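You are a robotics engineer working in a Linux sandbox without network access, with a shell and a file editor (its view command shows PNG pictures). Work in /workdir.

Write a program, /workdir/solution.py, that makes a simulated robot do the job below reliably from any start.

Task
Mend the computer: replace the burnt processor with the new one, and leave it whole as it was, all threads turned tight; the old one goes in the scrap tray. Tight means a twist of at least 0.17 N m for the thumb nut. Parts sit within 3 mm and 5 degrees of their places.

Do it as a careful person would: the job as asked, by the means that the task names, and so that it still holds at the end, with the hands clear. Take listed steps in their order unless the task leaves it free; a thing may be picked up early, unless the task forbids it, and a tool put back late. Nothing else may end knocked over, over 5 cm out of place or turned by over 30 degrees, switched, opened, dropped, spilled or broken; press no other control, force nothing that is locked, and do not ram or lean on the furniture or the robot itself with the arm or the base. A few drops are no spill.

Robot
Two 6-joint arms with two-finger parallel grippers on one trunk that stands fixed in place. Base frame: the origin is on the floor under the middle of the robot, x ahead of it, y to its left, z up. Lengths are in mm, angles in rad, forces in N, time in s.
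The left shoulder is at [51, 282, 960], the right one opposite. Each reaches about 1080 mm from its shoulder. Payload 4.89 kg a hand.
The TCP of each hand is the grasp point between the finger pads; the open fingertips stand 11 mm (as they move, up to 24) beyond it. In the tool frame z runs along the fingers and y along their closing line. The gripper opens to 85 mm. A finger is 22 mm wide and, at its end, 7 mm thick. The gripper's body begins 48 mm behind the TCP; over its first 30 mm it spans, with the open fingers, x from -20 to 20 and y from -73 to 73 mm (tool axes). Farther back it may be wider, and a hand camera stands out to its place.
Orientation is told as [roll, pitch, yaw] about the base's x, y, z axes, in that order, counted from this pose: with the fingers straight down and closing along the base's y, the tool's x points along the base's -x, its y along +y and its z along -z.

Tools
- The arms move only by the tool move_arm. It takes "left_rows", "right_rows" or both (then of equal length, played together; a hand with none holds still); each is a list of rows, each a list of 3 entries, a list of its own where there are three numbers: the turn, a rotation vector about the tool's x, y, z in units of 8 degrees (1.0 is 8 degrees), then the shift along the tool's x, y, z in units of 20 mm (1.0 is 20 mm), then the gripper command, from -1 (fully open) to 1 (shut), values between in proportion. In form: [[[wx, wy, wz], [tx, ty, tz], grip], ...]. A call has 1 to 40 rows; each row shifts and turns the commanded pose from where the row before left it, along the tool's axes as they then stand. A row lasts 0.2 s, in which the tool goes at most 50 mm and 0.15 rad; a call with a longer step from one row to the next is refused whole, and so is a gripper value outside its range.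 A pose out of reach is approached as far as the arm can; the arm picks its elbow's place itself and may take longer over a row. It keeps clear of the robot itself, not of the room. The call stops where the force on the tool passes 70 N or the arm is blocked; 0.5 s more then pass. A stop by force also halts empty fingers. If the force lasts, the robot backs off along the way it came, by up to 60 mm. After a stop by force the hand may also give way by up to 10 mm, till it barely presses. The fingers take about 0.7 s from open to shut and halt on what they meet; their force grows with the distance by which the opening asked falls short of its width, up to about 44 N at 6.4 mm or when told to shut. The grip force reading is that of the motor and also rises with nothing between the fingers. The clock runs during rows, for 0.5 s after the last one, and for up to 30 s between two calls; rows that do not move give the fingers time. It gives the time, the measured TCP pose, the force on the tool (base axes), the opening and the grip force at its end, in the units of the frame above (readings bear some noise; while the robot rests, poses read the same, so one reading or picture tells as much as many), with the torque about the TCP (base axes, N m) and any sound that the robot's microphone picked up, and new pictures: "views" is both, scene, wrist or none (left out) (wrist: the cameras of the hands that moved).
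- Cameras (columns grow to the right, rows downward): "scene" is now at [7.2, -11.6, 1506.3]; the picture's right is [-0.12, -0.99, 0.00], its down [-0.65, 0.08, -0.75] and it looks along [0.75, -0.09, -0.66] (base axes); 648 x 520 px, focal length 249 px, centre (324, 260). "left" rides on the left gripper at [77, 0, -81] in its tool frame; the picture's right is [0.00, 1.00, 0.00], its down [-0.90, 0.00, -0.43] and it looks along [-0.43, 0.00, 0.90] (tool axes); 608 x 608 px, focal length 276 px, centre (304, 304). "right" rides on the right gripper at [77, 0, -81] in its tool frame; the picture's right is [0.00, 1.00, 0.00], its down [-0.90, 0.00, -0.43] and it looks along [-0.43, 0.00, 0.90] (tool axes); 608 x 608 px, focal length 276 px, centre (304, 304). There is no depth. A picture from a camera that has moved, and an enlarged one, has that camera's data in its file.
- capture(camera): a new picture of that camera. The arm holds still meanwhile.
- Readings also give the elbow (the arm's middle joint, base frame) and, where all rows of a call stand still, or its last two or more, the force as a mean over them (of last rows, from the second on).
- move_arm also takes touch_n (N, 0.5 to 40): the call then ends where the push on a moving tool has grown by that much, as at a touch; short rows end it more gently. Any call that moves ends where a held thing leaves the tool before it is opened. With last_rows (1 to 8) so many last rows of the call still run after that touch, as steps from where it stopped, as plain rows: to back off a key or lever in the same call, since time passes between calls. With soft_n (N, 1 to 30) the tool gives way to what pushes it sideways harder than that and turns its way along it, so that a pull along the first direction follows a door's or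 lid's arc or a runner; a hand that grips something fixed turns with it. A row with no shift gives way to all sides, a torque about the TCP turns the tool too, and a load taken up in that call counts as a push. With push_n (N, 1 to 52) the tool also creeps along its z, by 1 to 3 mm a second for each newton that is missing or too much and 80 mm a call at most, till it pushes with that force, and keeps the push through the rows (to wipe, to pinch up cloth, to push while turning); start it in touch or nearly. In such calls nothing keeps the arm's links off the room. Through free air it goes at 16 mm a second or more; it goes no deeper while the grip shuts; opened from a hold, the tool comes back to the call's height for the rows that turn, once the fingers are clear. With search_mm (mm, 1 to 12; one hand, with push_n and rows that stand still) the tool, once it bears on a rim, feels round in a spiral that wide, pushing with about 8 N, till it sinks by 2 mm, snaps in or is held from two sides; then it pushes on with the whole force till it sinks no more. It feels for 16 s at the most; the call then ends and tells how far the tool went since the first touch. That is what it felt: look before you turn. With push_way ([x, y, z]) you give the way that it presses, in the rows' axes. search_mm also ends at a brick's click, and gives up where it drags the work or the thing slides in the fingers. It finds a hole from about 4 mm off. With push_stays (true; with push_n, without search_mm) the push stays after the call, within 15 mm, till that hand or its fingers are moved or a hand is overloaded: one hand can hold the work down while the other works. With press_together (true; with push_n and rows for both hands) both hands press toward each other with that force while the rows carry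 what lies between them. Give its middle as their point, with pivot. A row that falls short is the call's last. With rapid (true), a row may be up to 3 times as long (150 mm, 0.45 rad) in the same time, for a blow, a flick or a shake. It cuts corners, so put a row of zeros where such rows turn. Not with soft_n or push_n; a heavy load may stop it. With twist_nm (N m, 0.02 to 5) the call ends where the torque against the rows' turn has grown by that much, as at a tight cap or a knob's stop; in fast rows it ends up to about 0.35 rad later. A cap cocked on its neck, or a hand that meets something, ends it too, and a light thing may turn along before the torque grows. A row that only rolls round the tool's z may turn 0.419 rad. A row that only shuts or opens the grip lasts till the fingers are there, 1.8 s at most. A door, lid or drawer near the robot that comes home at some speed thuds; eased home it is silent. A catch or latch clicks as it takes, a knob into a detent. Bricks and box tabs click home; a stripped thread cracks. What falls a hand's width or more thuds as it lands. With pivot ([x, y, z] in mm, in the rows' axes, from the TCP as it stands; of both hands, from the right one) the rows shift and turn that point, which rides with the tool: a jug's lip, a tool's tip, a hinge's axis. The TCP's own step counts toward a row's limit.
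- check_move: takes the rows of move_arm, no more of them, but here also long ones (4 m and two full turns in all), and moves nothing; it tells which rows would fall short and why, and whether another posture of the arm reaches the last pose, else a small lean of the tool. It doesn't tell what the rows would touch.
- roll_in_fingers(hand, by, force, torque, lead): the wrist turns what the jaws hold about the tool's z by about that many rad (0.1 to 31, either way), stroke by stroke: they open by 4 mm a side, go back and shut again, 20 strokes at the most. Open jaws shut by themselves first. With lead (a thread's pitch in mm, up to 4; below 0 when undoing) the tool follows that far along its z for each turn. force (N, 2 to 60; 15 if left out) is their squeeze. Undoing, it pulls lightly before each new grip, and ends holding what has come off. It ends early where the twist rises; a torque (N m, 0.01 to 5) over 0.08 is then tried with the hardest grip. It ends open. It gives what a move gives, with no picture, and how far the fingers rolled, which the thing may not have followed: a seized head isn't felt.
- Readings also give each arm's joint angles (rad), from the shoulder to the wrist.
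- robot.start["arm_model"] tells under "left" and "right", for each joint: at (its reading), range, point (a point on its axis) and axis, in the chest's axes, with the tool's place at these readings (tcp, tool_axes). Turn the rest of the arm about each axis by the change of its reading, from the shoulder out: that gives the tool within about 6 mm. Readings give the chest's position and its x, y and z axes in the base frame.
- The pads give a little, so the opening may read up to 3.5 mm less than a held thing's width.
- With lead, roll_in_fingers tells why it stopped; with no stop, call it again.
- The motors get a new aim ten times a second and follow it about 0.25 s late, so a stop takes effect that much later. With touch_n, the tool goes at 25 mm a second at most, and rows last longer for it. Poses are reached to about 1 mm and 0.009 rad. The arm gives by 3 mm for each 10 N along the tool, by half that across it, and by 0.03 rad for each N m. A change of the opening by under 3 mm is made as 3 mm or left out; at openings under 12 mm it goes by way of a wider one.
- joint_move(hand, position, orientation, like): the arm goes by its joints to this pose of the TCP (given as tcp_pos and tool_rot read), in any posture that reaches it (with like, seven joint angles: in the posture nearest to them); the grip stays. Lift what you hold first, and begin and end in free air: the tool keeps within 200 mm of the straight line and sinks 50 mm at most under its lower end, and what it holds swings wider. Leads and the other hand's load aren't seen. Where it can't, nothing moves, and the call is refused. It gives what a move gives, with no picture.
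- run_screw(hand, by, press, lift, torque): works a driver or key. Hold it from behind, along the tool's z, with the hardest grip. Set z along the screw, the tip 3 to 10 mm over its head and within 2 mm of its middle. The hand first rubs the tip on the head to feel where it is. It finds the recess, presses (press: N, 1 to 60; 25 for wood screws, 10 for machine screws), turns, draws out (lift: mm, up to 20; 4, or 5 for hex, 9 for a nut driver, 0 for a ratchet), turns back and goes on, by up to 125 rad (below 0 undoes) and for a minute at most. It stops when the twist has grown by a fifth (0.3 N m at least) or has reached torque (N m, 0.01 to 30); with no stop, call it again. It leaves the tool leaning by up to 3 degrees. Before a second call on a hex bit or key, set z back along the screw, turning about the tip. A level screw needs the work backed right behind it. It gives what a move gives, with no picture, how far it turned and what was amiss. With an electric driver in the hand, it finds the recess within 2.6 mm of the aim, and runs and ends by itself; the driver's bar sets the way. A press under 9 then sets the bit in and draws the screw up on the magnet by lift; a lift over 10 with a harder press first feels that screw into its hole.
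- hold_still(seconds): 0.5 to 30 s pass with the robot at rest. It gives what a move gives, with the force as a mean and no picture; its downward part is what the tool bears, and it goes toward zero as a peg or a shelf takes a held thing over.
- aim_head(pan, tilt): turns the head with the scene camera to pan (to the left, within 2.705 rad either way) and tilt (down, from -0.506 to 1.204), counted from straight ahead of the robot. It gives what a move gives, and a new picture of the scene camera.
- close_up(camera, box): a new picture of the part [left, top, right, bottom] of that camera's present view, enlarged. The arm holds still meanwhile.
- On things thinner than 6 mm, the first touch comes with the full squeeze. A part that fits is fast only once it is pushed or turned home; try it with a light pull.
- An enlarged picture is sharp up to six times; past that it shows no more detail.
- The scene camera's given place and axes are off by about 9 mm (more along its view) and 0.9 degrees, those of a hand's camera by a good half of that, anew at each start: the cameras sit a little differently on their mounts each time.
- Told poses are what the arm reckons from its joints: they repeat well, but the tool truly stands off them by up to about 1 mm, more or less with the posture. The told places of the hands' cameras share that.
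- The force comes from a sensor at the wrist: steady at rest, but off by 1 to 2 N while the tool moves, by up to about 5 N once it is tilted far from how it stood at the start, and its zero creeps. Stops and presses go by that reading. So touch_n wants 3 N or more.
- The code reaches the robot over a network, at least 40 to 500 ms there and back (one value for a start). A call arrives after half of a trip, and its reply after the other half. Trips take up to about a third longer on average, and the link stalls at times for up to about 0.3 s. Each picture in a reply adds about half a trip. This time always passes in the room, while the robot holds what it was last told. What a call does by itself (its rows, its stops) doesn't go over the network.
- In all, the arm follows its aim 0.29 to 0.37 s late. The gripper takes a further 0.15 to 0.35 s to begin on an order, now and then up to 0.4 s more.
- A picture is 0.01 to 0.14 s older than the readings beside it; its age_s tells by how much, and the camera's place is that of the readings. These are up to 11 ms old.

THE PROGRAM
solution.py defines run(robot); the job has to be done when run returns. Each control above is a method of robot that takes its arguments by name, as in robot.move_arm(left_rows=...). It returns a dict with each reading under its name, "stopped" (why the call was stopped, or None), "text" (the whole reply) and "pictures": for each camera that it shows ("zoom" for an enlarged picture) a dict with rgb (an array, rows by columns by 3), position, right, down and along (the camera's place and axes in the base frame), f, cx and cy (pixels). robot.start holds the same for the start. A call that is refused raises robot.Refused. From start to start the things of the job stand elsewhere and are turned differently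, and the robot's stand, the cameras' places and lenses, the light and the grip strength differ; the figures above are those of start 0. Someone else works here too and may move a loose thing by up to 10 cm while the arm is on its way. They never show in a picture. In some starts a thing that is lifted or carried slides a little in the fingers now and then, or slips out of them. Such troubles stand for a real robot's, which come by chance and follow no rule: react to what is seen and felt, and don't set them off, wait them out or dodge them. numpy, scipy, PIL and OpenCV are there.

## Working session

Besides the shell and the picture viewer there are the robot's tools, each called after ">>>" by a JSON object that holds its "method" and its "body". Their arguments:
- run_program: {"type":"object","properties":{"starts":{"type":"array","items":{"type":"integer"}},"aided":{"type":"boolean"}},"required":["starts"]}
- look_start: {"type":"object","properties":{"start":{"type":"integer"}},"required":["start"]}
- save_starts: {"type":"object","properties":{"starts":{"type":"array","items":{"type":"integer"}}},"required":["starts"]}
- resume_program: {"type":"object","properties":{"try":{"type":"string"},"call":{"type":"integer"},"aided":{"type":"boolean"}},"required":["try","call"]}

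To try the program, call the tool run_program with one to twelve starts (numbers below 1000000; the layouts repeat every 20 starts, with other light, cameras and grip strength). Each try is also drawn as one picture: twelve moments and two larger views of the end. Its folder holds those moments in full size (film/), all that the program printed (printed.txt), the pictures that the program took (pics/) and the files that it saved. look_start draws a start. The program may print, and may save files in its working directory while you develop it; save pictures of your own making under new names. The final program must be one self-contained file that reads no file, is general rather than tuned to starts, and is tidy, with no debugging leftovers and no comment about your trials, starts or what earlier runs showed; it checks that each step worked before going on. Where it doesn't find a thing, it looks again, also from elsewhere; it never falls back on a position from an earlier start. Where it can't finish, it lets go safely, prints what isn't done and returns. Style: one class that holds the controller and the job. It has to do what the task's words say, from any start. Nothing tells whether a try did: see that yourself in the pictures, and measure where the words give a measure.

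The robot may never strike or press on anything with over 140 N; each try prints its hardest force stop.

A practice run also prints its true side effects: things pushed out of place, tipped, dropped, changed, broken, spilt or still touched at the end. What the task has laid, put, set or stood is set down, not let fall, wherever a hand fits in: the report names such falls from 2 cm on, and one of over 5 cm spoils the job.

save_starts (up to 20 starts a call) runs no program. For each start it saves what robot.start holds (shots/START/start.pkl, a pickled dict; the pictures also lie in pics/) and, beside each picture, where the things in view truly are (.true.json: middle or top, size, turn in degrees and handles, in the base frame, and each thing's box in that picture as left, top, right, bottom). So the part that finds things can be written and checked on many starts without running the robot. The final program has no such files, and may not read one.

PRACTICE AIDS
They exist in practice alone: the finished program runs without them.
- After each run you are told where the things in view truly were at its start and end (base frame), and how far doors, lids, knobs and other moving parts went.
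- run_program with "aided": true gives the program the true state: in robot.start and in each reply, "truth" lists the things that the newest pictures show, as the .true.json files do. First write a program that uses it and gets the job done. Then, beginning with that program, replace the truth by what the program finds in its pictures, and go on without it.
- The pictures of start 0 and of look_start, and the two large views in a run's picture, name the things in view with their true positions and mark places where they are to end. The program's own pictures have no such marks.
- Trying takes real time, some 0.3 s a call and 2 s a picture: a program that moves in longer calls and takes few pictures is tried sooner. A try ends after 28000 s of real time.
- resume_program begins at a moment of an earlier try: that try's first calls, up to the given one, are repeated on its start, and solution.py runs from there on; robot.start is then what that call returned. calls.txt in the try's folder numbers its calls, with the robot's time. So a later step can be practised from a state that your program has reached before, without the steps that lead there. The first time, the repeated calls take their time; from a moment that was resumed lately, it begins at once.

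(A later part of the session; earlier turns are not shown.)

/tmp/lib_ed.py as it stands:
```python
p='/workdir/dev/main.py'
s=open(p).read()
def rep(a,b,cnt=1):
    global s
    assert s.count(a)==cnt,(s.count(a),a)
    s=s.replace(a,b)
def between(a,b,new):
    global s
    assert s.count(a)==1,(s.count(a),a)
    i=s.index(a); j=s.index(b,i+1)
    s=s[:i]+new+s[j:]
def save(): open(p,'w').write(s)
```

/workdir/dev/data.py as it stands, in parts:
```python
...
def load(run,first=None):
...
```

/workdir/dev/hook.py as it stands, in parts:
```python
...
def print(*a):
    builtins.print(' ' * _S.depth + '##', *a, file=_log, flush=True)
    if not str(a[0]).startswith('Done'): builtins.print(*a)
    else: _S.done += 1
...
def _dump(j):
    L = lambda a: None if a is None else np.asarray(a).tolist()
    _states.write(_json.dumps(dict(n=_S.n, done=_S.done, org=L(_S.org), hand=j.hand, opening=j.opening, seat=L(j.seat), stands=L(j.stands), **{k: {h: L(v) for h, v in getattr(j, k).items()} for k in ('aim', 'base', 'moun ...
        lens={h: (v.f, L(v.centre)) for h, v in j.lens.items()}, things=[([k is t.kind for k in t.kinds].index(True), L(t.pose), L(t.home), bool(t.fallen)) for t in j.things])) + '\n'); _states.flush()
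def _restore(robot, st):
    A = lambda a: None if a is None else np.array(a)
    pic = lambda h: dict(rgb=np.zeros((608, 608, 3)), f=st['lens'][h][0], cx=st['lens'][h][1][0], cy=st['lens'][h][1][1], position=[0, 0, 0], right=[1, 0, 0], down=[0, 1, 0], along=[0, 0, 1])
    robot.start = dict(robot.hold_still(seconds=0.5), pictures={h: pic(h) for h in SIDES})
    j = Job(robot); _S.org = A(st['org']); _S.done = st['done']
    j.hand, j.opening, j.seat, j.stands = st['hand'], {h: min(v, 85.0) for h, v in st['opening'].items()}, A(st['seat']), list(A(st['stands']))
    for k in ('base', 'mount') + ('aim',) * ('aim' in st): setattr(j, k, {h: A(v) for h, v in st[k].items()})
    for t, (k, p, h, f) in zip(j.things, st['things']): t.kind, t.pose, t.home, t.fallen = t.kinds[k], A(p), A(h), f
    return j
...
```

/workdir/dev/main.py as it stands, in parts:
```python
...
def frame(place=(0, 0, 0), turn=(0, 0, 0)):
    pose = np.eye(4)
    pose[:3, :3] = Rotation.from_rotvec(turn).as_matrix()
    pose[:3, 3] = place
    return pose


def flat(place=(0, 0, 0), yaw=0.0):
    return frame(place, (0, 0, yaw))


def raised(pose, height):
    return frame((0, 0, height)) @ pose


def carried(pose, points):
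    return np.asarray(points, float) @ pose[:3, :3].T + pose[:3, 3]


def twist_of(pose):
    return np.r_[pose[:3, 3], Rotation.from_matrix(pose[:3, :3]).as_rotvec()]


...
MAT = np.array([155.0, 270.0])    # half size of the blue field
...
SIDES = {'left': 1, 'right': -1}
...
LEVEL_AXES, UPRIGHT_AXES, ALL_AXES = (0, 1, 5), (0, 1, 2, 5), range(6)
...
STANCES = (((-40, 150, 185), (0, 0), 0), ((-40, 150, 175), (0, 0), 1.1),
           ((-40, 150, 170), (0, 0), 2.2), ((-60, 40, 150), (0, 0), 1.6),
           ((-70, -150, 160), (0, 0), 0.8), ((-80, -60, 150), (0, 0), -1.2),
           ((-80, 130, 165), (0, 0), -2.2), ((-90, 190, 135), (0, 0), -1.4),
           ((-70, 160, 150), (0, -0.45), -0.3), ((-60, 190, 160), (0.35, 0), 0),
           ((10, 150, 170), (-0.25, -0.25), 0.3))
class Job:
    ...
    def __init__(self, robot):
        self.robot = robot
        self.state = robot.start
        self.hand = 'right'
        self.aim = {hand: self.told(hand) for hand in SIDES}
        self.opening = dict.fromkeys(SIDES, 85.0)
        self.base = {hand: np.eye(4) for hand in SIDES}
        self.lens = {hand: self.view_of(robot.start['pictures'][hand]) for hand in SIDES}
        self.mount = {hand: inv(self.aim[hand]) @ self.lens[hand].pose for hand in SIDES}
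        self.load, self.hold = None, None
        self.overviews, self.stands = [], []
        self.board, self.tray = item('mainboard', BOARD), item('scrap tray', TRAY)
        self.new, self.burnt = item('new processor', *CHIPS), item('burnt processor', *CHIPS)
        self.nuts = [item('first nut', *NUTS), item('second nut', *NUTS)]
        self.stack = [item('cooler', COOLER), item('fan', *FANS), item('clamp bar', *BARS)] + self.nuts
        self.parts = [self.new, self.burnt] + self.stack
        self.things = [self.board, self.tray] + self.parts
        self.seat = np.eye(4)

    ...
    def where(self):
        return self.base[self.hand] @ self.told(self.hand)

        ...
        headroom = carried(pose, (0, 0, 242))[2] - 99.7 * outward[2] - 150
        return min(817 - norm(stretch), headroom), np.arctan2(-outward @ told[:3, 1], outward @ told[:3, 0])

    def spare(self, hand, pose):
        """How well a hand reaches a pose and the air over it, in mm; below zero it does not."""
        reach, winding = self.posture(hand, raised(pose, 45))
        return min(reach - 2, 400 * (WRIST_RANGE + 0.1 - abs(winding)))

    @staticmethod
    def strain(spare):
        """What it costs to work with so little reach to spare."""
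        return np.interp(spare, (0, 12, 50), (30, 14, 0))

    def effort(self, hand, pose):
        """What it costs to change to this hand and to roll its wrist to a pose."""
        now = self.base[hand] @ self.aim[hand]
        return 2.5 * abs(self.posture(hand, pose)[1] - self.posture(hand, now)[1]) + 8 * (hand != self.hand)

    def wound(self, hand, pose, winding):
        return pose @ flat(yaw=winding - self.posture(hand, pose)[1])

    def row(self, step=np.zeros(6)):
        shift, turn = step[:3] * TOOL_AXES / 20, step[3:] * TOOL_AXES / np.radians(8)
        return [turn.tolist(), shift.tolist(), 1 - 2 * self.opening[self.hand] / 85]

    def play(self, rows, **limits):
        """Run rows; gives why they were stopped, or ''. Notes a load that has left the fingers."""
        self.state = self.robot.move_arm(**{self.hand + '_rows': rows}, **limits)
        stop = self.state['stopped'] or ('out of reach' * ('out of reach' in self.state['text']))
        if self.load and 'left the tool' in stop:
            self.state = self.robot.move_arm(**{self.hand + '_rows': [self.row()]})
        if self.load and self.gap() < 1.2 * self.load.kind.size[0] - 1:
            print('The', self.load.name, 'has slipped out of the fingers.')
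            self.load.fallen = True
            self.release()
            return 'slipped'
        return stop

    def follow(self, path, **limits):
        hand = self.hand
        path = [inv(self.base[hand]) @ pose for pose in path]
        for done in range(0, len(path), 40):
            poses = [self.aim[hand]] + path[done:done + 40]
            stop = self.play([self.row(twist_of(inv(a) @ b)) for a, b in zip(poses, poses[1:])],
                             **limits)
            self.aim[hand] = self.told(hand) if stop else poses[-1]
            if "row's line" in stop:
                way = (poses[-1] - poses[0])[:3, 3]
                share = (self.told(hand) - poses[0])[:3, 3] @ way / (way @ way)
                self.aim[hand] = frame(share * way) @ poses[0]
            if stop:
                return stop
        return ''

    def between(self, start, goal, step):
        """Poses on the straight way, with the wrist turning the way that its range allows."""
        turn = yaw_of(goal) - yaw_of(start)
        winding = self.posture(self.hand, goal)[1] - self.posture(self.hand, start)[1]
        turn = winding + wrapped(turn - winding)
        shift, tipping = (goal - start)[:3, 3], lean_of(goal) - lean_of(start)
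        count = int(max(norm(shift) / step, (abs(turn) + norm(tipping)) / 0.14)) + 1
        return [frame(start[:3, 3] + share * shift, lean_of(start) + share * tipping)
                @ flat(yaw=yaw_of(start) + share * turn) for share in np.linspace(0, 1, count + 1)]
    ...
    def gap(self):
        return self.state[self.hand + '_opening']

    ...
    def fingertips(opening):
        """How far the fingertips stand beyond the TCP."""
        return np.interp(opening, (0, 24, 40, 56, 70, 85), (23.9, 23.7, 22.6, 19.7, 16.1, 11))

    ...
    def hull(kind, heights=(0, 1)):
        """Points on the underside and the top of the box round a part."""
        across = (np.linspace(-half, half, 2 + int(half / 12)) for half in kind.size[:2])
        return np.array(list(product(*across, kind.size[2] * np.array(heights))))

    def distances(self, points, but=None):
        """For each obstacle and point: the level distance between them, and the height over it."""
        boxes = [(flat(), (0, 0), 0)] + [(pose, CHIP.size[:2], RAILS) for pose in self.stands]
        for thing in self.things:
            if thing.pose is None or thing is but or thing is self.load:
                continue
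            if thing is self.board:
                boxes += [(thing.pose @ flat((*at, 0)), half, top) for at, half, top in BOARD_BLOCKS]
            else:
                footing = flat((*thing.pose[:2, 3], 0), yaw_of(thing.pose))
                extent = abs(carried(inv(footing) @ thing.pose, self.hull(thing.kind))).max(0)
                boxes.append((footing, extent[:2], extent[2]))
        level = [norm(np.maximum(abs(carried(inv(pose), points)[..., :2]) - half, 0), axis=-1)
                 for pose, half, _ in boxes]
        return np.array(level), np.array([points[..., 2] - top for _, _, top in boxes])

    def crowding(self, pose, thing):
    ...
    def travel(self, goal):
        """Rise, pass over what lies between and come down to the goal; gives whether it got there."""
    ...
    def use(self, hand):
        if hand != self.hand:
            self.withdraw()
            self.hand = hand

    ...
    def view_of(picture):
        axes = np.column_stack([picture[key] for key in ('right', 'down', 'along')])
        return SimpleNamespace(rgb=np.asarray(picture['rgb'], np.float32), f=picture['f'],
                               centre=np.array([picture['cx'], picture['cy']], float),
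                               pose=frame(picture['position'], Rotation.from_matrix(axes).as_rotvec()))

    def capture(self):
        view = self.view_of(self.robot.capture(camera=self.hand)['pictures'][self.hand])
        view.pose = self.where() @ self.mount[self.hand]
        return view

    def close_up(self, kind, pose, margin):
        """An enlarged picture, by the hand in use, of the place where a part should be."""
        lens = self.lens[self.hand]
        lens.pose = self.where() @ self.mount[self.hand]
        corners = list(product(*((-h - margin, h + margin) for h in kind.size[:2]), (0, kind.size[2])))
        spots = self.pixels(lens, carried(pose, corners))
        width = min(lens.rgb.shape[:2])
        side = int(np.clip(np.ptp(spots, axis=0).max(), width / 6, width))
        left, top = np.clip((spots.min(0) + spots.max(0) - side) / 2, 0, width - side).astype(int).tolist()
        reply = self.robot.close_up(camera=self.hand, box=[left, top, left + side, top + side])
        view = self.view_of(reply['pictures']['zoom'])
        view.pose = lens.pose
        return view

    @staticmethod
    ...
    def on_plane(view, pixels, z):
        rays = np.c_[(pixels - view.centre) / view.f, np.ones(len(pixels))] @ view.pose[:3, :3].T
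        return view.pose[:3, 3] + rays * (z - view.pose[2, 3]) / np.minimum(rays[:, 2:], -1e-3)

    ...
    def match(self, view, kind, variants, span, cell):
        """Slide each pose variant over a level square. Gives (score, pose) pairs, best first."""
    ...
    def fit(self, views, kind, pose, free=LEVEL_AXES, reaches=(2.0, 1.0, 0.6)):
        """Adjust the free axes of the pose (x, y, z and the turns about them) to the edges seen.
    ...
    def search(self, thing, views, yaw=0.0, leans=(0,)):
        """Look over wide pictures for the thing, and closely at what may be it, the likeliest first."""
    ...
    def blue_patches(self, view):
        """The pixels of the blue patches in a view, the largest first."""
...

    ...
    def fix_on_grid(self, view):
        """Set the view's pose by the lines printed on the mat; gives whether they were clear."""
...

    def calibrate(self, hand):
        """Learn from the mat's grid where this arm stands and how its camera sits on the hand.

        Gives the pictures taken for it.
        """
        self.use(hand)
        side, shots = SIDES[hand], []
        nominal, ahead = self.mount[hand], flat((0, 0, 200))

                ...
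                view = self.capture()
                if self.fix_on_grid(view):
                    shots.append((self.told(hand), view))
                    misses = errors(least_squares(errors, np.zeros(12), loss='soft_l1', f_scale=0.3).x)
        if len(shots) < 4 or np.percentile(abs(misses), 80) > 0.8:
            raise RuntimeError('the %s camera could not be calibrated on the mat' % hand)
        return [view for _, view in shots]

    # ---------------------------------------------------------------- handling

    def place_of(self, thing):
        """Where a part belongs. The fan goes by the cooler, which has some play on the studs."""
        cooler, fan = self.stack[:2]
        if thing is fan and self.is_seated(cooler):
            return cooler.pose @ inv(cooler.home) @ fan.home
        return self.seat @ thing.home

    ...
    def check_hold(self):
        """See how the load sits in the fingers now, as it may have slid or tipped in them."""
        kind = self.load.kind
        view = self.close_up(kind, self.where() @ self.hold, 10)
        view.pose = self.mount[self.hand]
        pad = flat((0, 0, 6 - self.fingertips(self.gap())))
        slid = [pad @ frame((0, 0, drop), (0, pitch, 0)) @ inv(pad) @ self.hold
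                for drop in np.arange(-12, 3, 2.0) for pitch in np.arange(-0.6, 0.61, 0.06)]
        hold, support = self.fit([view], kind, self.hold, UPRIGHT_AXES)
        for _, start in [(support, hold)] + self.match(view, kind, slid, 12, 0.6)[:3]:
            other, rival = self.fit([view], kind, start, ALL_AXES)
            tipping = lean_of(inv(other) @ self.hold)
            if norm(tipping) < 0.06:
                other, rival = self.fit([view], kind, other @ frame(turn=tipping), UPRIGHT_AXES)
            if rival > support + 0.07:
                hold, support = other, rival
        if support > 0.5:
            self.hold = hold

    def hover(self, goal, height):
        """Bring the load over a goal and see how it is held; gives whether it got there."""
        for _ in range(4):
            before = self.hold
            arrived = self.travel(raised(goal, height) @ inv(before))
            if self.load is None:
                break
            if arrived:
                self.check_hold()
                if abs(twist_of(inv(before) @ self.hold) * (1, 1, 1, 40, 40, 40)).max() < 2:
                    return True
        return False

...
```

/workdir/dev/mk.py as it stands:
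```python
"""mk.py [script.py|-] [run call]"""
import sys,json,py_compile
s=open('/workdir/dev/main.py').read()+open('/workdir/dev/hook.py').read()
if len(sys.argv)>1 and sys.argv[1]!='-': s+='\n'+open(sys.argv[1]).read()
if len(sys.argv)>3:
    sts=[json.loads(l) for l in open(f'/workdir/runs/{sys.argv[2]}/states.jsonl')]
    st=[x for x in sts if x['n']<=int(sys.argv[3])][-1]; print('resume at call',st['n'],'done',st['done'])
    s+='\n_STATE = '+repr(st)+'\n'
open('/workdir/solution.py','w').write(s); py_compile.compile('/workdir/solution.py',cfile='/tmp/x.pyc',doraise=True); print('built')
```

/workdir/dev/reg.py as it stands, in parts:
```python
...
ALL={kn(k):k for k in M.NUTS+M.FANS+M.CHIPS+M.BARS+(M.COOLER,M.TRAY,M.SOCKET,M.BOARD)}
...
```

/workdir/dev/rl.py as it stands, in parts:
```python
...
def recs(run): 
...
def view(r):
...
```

```bash
cd /workdir; cat > /tmp/h2.py <<'EOF'
exec(open('/workdir/dev/reg.py').read().split("if __name__=='__main__':\n    fallen")[0])
import re
P=r'\[(\S+) (\S+) (\S+) y(\S+) l(\S+),(\S+?)\]'
want=sys.argv[1]
for run in ['014_start%d'%k for k in range(12)]:
    RR={r['n']:r for r in recs(run)}; name=None; ins=False; fresh_=False
    for l in open(f'runs/{run}/log.txt'):
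        m=re.search(r'> pick (.*?) (left|right)',l)
        if m: name=m[1]; ins=False; fresh_=True
        if '> insert' in l: ins=True
        if not name or want not in name: continue
        m=re.search(r'close_up v(\d+)',l)
        if m: n=int(m[1])
        m=re.search(r'check_hold None hold '+P,l)
        if m and ins and fresh_:
            fresh_=False
            r=RR[n]; v=view(r); W=np.array(r['where']); hold=inv(W)@np.array(r['guess']); v.pose=inv(W)@v.pose; kind=ALL[r['kind']]
            out=[]
            for free in (M.LEVEL_AXES,M.UPRIGHT_AXES,M.ALL_AXES):
                h,s=J.fit([v],kind,hold,free); d=tw(h)-tw(hold); out.append('%s %.2f'%(d[:3 if free!=M.ALL_AXES else 5].round(1),s))
            print('\n',run,n,'hold',tw(hold)[:3].round(1),'|',' | '.join(out),'used',m[1],m[3],end=' ')
        m=re.search(r'< touch_down (\S+)',l)
        if m and ins: print(m[1],end=' ')
EOF
python3 /tmp/h2.py new; python3 /tmp/h2.py nut
```

```text
 014_start0 305 hold [ -0.3   0.  -20.1] | [0.1 0.  0. ] 0.86 | [-0.2  0.   0.5] 0.87 | [ 0.1  0.   0.1 -0.4 -0.9] 0.91 used -0.6 -19.6 -0.15 
 014_start1 285 hold [  0.8   0.  -20.1] | [-0.1 -0.2  0. ] 0.84 | [-0.2 -0.2  0.2] 0.85 | [ 0.1 -0.1 -0.1  1.3 -0.8] 0.90 used 0.6 -19.9 -0.06 
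 014_start2 283 hold [ -0.4  -0.  -19.2] | [0.1 0.  0. ] 0.87 | [0.  0.  0.1] 0.86 | [ 0.3 -0.1 -0.2 -1.4 -0.6] 0.95 used -0.1 -19.5 -0.59 
 014_start3 290 hold [ -0.   -0.  -20.4] | [-0.1  0.   0. ] 0.90 | [-0.2  0.   0.2] 0.88 | [ 0.2  0.  -0.3 -0.3 -0.9] 0.90 used -0.2 -20.3 0.04 
 014_start4 305 hold [  0.3   0.  -23. ] | [ 0.1 -0.1  0. ] 0.84 | [ 0.1 -0.1 -0. ] 0.85 | [ 0.7 -0.1 -0.8 -0.3 -0.8] 0.86 used 0.4 -23.0 -0.41 
 014_start5 282 hold [ -0.2   0.  -20.3] | [ 0.4 -0.1  0. ] 0.72 | [ 0.1 -0.1  0.4] 0.74 | [ 1.  -0.1 -0.7  2.8 -1.8] 0.77 used -0.1 -20.0 0.48 
 014_start6 288 hold [ -0.6   0.  -20.5] | [-0.4  0.2  0. ] 0.88 | [-0.4  0.2  0.1] 0.88 | [-0.1  0.1 -0.3 -0.7 -0.5] 0.94 used -1.1 -20.4 5.29 5.29 -0.21 
 014_start7 291 hold [ -0.    0.  -20.1] | [0.3 0.2 0. ] 0.70 | [ 0.5  0.1 -0.2] 0.70 | [ 1.1  0.1 -0.9  2.8 -1.8] 0.80 used 1.1 -21.0 4.45 6.32 4.26 6.26 6.37 4.24 -0.86 
 014_start8 291 hold [  0.6   0.  -20.3] | [-0. -0.  0.] 0.78 | [-0.6 -0.   0.8] 0.80 | [-0.2 -0.1  0.4 -1.5 -1.1] 0.90 used 0.4 -19.8 0.02 
 014_start9 338 hold [ -0.4   0.  -19.8] | [ 0.4 -0.   0. ] 0.85 | [ 0.1 -0.   0.4] 0.83 | [ 0.5 -0.1 -0.1 -1.1 -0.8] 0.90 used -0.2 -19.4 1.60 
 014_start10 304 hold [  0.2   0.  -22.1] | [0. 0. 0.] 0.86 | [ 0.1  0.  -0.2] 0.88 | [ 0.5  0.  -0.7  0.5 -0.7] 0.95 used 0.3 -22.3 1.71 
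 014_start11 300 hold [  0.4   0.  -23. ] | [-0.3  0.1  0. ] 0.89 | [-0.2  0.  -0.1] 0.90 | [ 0.2  0.1 -0.5  0.4 -0.9] 0.89 used 0.2 -23.1 -0.17 
 014_start0 400 hold [ -0.4   0.  -29. ] | [ 0.8 -0.  -0. ] 0.83 | [0.3 0.  0.7] 0.82 | [ 0.2 -0.5  0.7 -2.1  0.3] 0.83 used -0.1 -28.3 9.19 9.20 5.97 
 014_start0 478 hold [  0.2   0.  -28.3] | [ 0.5 -0.2  0. ] 0.99 | [ 0.1 -0.2  0.5] 0.96 | [ 0.2 -0.1  0.4  0.5 -0.1] 0.96 used 0.4 -27.8 5.98 
 014_start1 394 hold [  0.3   0.  -28.5] | [ 0.2 -0.2  0. ] 0.95 | [ 0.  -0.2  0.2] 0.94 | [ 0.1 -0.1  0.2  0.6 -0.3] 0.94 used 0.3 -28.3 5.63 
 014_start1 452 hold [  0.    0.  -28.3] | [ 0.5 -0.1  0. ] 0.96 | [ 0.3 -0.   0.2] 0.95 | [ 0.5 -0.2  0.1 -0.7 -0.4] 0.94 used 0.3 -28.1 5.81 
 014_start2 393 hold [  0.4   0.  -29.1] | [0.2 0.2 0. ] 0.93 | [-0.3  0.2  0.7] 0.89 | [-0.2 -0.3  0.6 -2.4 -0.3] 0.89 used 0.1 -28.5 6.40 
 014_start2 463 hold [  0.3  -0.  -28.7] | [0. 0. 0.] 0.89 | [-0.1  0.   0.1] 0.91 | [-0.1 -0.   0.1 -0.1 -0.1] 0.90 used 0.3 -28.6 6.31 
 014_start3 407 hold [ -0.2   0.  -28.8] | [0.2 0.  0. ] 0.94 | [ 0.1 -0.   0.2] 0.94 | [0.1 0.2 0.2 0.7 0.2] 0.93 used -0.1 -28.6 5.75 
 014_start3 465 hold [  0.1   0.  -28.6] | [0.2 0.3 0. ] 0.90 | [-0.3  0.3  0.7] 0.89 | [-0.3  0.1  0.6 -0.8 -0.1] 0.88 used -0.2 -27.9 6.38 
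 014_start4 398 hold [ -0.6  -0.  -28.5] | [0. 0. 0.] 0.92 | [-0.1  0.   0.1] 0.90 | [-0.1 -0.2  0.2 -1.1 -0.1] 0.90 used -0.7 -28.4 8.54 5.94 
 014_start4 467 hold [ -0.2   0.  -28.5] | [-0.2  0.1  0. ] 0.88 | [-0.1  0.  -0.2] 0.89 | [-0.1 -0.  -0.1 -0.3 -0. ] 0.86 used -0.3 -28.7 5.88 
 014_start5 375 hold [ -0.6  -0.  -29.3] | [0.6 0.2 0. ] 0.80 | [-0.2  0.2  1.1] 0.84 | [ 0.2 -0.5  0.6 -3.1 -0.2] 0.82 used -0.9 -28.2 6.83 
 014_start5 449 hold [  0.5   0.  -28.3] | [0.1 0.  0. ] 0.88 | [-0.   0.   0.1] 0.88 | [ 0.1 -0.   0.  -0.3 -0.3] 0.88 used 0.5 -28.3 5.97 
 014_start6 402 hold [  0.3  -0.  -28.6] | [0.  0.3 0. ] 0.90 | [ 0.1  0.3 -0.1] 0.90 | [ 0.4  0.4 -0.2  0.3 -1. ] 0.86 used 0.4 -28.7 5.93 
 014_start6 460 hold [  0.1   0.  -29.4] | [0.5 0.2 0. ] 0.93 | [0.3 0.2 0.3] 0.92 | [ 0.4  0.1  0.3 -0.1 -0.4] 0.92 used 0.4 -29.1 8.92 5.90 
 014_start7 438 hold [ -0.5   0.  -29. ] | [ 0.4 -0.2  0. ] 0.96 | [ 0.2 -0.2  0.2] 0.93 | [ 0.2  0.3  0.2  1.9 -0. ] 0.96 used -0.3 -28.8 5.76 
 014_start7 496 hold [  0.2   0.  -28.7] | [ 0.4 -0.1  0. ] 0.93 | [ 0.1 -0.   0.3] 0.90 | [ 0.   0.4  0.5  1.7 -0. ] 0.92 used 0.4 -28.4 6.04 
 014_start8 384 hold [ -0.5  -0.  -28.3] | [ 0.3 -0.1  0. ] 0.94 | [ 0.3 -0.1  0.1] 0.95 | [ 0.3  0.2  0.1  1.2 -0.3] 0.96 used -0.2 -28.2 5.95 
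 014_start8 450 hold [  0.1   0.  -28.7] | [1.7 0.  0. ] 0.76 | [0.1 0.1 2.1] 0.88 | [0.  0.2 2.1 0.4 0. ] 0.88 used 0.2 -26.6 5.29 
 014_start9 451 hold [  0.5  -0.  -29. ] | [0.3 0.  0. ] 0.92 | [0.1 0.  0.2] 0.90 | [ 0.2 -0.1  0.1 -0.4 -0.3] 0.90 used 0.6 -28.7 5.67 
 014_start9 520 hold [ -0.1   0.  -29.1] | [-1.2 -0.1  0. ] 0.54 | [-0.4 -0.1 -1.2] 0.57 | [ 1.2 -0.5 -1.6 -2.4 -8. ] 0.85 used 1.1 -30.7 
 014_start9 549 hold [ -0.6   0.  -28.8] | [1.2 0.3 0. ] 0.22 | [ 6.5  0.4 -8.8] 0.29 | [  8.8   3.7  -8.3  19.9 -13.6] 0.44 used 0.6 -34.1 
 014_start9 567 hold [ -0.5   0.  -28.6] | [1.9 0.4 0. ] 0.30 | [  9.4  -0.  -13.8] 0.39 | [ 10.2   2.3 -13.3  12.7  -8.2] 0.37 used 1.1 -34.1 
 014_start9 648 hold [ -0.2   0.  -29. ] | [ 0.2 -0.   0. ] 0.59 | [ 0.6 -0.  -0.7] 0.55 | [ 2.6 -0.3 -1.3 -1.3 -9.2] 0.84 used 2.4 -30.3 
 014_start9 740 hold [  0.2   0.  -28.3] | [-0.2 -0.1  0. ] 0.30 | [ 2.3 -0.1 -4.3] 0.31 | [ 2.1 -0.2 -5.6 -0.   4.4] 0.34 used 1.0 -36.1 
 014_start10 406 hold [ -0.4  -0.  -28.9] | [-0.1 -0.   0. ] 0.87 | [-0.3 -0.   0.3] 0.89 | [-0.3  0.1  0.3  0.6  0.1] 0.89 used -0.7 -28.6 9.26 9.15 9.67 10.49 9.34 6.13 
 014_start10 516 hold [ -0.6  -0.  -28.9] | [ 0.4 -0.2  0. ] 0.86 | [ 0.2 -0.2  0.2] 0.87 | [0.2 0.1 0.1 1.4 0.1] 0.83 used -0.5 -28.7 8.88 9.01 8.89 10.05 9.52 5.79 
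 014_start11 393 hold [  0.2   0.  -29. ] | [-0.3 -0.   0. ] 0.82 | [-0.3 -0.   0. ] 0.82 | [-0.5  0.2  0.2  1.   0.2] 0.84 used -0.1 -29.0 5.83 
 014_start11 452 hold [ -0.5  -0.  -28.5] | [ 0.2 -0.   0. ] 0.78 | [ 0.4 -0.  -0.2] 0.78 | [ 0.1 -0.2  0.  -0.7  0.6] 0.80 used -0.1 -28.7 9.00 5.68 
```

```bash
cd /workdir; python3 - <<'EOF'
exec(open('/tmp/lib_ed.py').read())
between('        kind = self.load.kind\n        view = self.close_up(kind, self.where() @ self.hold, 10)','    def hover(self','''        def odds(option):
            hold, support = option
            tipped = norm((hold - self.hold)[:3, 2]) > 0.01
            return support - abs(hold - self.hold)[:3, 3] @ (0.05, 0.1, 0.01) - 0.12 * tipped

        kind = self.load.kind
        view = self.close_up(kind, self.where() @ self.hold, 10)
        view.pose = self.mount[self.hand]
        pad = flat((0, 0, 6 - self.fingertips(self.gap())))
        slid = [pad @ frame((0, 0, drop), (0, pitch, 0)) @ inv(pad) @ self.hold
                for drop in np.arange(-12, 3, 2.0) for pitch in np.arange(-0.6, 0.61, 0.06)]
        starts = [self.hold] + [hold for _, hold in self.match(view, kind, slid, 12, 0.6)[:3]]
        hold, support = max((self.fit([view], kind, start, free) for start in starts
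                             for free in (LEVEL_AXES, UPRIGHT_AXES, ALL_AXES)), key=odds)
        if support > 0.5:
            self.hold = hold

''')
rep("np.linspace(-half, half, 2 + int(half / 12))","np.linspace(-half, half, 2 + int(half / 4))")
rep('''        level = [norm(np.maximum(abs(carried(inv(pose), points)[..., :2]) - half, 0), axis=-1)
                 for pose, half, _ in boxes]
        return np.array(level), np.array([points[..., 2] - top for _, _, top in boxes])
''','''        outside = np.array([abs(carried(inv(pose), points)[..., :2]) - half for pose, half, _ in boxes])
        return (norm(np.maximum(outside, 0), axis=-1) + np.minimum(outside.max(-1), 0),
                np.array([points[..., 2] - top for _, _, top in boxes]))
''')
between('    def capture(self):','    def close_up(self','''    def placed(self, picture):
        """The view in a picture by the hand in use, with the camera's pose in the mat's frame."""
        view, (before, after) = self.view_of(picture), self.sight[self.hand]
        view.told, view.pose = view.pose, before @ view.pose @ after
        return view

    def capture(self):
        return self.placed(self.robot.capture(camera=self.hand)['pictures'][self.hand])

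''')
rep('''        view = self.view_of(reply['pictures']['zoom'])
        view.pose = lens.pose
        return view
''','''        return self.placed(reply['pictures']['zoom'])
''')
rep('''        self.load, self.hold = None, None
''','''        self.sight = {}
        self.load, self.hold = None, None
''')
between('    def calibrate(self, hand):','    # ---------------------------------------------------------------- handling','''    @staticmethod
    def linked(told, views, before, after):
        """The fixed poses, near these, that turn told poses into those of the views; and the miss."""
        def adjusted(change):
            return (frame(change[:3], change[3:6] / 200) @ before,
                    after @ frame(change[6:9], change[9:] / 200))

        def errors(change):
            head, tail = adjusted(change)
            misses = [twist_of(inv(view.pose @ ahead) @ head @ pose @ tail @ ahead)
                      for pose, view in zip(told, views)]
            return np.r_[(np.array(misses) * (1, 1, 1, 150, 150, 150)).ravel(),
                         change[:6] / 400, change[6:] / 100]

        ahead = flat((0, 0, 200))
        best = least_squares(errors, np.zeros(12), loss='soft_l1', f_scale=0.3)
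        return adjusted(best.x), np.percentile(abs(best.fun), 80)

    def calibrate(self, hand):
        """Learn from the mat's grid where this arm stands and how its camera sits on the hand.

        Gives the pictures taken for it.
        """
        self.use(hand)
        side, nominal, told, views = SIDES[hand], self.mount[hand], [], []
        self.sight[hand] = self.base[hand], np.eye(4)
        self.travel(flat((-40, 150 * side, 190)))
        view = self.capture()
        for patch in self.blue_patches(view)[:1]:
            points = self.on_plane(view, patch, 0)[:, :2] * (-1, side)
            excess = (np.percentile(points, 99.9, axis=0) - MAT) * (-1, side)
            self.base[hand] = flat((*-excess, 0)) @ self.base[hand]
        rough = self.base[hand]
        self.sight[hand] = rough, np.eye(4)
        for (x, y, z), (roll, pitch), yaw in STANCES:
            pose = frame((x, y * side, z), (roll * side, pitch, 0)) @ flat(yaw=yaw * side)
            if self.spare(hand, raised(pose, -40)) > 0 and self.travel(pose):
                view = self.capture()
                if self.fix_on_grid(view):
                    told, views = told + [self.told(hand)], views + [view]
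                    (self.base[hand], self.mount[hand]), _ = self.linked(told, views, rough, nominal)
                    self.sight[hand], miss = self.linked([v.told for v in views], views, rough, np.eye(4))
        if len(views) < 4 or miss > 0.8:
            raise RuntimeError('the %s camera could not be calibrated on the mat' % hand)
        return views

''')
save()
h=open('dev/hook.py').read()
h=h.replace("        lens={h: (v.f","        sight={h: L(v) for h, v in j.sight.items()}, lens={h: (v.f")
h=h.replace("    for t, (k, p, h, f) in zip","""    if 'sight' in st: j.sight = {h: tuple(A(v)) for h, v in st['sight'].items()}
    else:
        def placed(pic):
            v = j.view_of(pic); v.pose = j.where() @ j.mount[j.hand]; return v
        j.placed = placed
    for t, (k, p, h, f) in zip""")
import re
h=re.sub(r"            if name in \('close_up', 'capture'\) and not hasattr.*\n","",h)
open('dev/hook.py','w').write(h)
EOF
python3 dev/mk.py dev/x2.py 014_start0 269
```

```text
resume at call 269 done 8
built
```

>>> {"method": "resume_program", "body": {"try": "014_start0", "call": 269, "aided": true}}

```text
start 0: the program ran to its end; ended at 691 s after 112 calls; force stops 0; side effects: none; picture: runs/018_start0/film.png
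truly, at the start (base frame, mm): new processor middle [905.0, 50.0, 760.0], turned -90.0 degrees; copper cooler middle [755.0, -120.0, 798.0], turned -90.0 degrees; cooler fan middle [755.0, -120.0, 811.0], turned -90.0 degrees; clamp bar middle [755.0, -120.0, 821.0], turned -90.0 degrees; thumb nut middle [755.0, -78.0, 831.0], turned -90.0 degrees; thumb nut middle [755.0, -162.0, 831.0], turned -90.0 degrees; retro scrap top [915.0, -310.0, 753.0], turned -90.0 degrees
truly, at the end (base frame, mm): new processor middle [805.0, -291.0, 752.0], turned -90.0 degrees; copper cooler middle [699.0, -306.0, 768.0], turned -90.0 degrees; cooler fan middle [700.0, 70.0, 755.0], turned -90.0 degrees; clamp bar middle [804.0, 40.0, 752.0], turned -90.0 degrees; thumb nut middle [745.0, 10.0, 756.0], turned 179.0 degrees; thumb nut middle [685.0, 10.0, 756.0], turned -178.0 degrees; burnt processor middle [913.0, -310.0, 756.0], turned 0.0 degrees; retro scrap top [915.0, -310.0, 753.0], turned -90.0 degrees
```

```bash
cd /workdir; ls; ls runs | tail -20; wc -l dev/main.py dev/hook.py; cat dev/x2.py
```

```text
__pycache__
dev
pics
runs
shots
solution.py
start0
011_start5
012_start0
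012_start5
013_start5
014_start0
014_start1
014_start10
014_start11
014_start2
014_start3
014_start4
014_start5
014_start6
014_start7
014_start8
014_start9
015_start0
016_start0
017_start0
018_start0
 1473 dev/main.py
  109 dev/hook.py
 1582 total
def _script(j):
    def shots(part, n=4):
        taken = []
        for _ in range(n):
            if j.vantage(carried(part.pose, (0, 0, part.kind.size[2] / 2)), 180, taken):
                taken.append(j.close_up(part.kind, part.pose, 26))
        _w('SHOTS', part.name, _kn(part.kind), _f(part.pose), _tr(part))
    def truth_xy(part):
        c = [t for t in _S.truth if _TN[part.name] in t['name'] and 'centre' in t]
        t = min(c, key=lambda t: norm(np.array(t['centre']) - _S.org - part.pose[:3, 3]))
        return (np.array(t['centre']) - _S.org)[:2]
    def still(thing):
        j.close_up(thing.kind, thing.pose, 6); return True
    j.is_still_there = still
    def turn(part, kind, nxt):
        part.kinds, part.kind = (part.kinds[0], kind, nxt), kind
        for _ in range(4):
            j.turn_up(part)
            if part.kind is not kind or norm(lean_of(part.pose)) > 0.3: break
        _w('TURNED', _kn(part.kind), _f(part.pose))
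        body = part.pose @ part.kind.body
        part.kind = nxt; pose = body @ inv(nxt.body)
        part.pose = flat((*pose[:2, 3], 0), yaw_of(pose))
        shots(part, 1)
        part.pose[:2, 3] = truth_xy(part)
        shots(part)
    up = lying(CHIP, (0, 0, 0), CHIP.period, [], tip=-1, righting=(1.85, 0, 0), inset=2)
    j.new.kind = CHIP; j.locate(j.new); j.shift_aside(j.new)
    turn(j.new, up, CHIPS[1]); turn(j.new, CHIPS[1], CHIP)
    j.withdraw()
```

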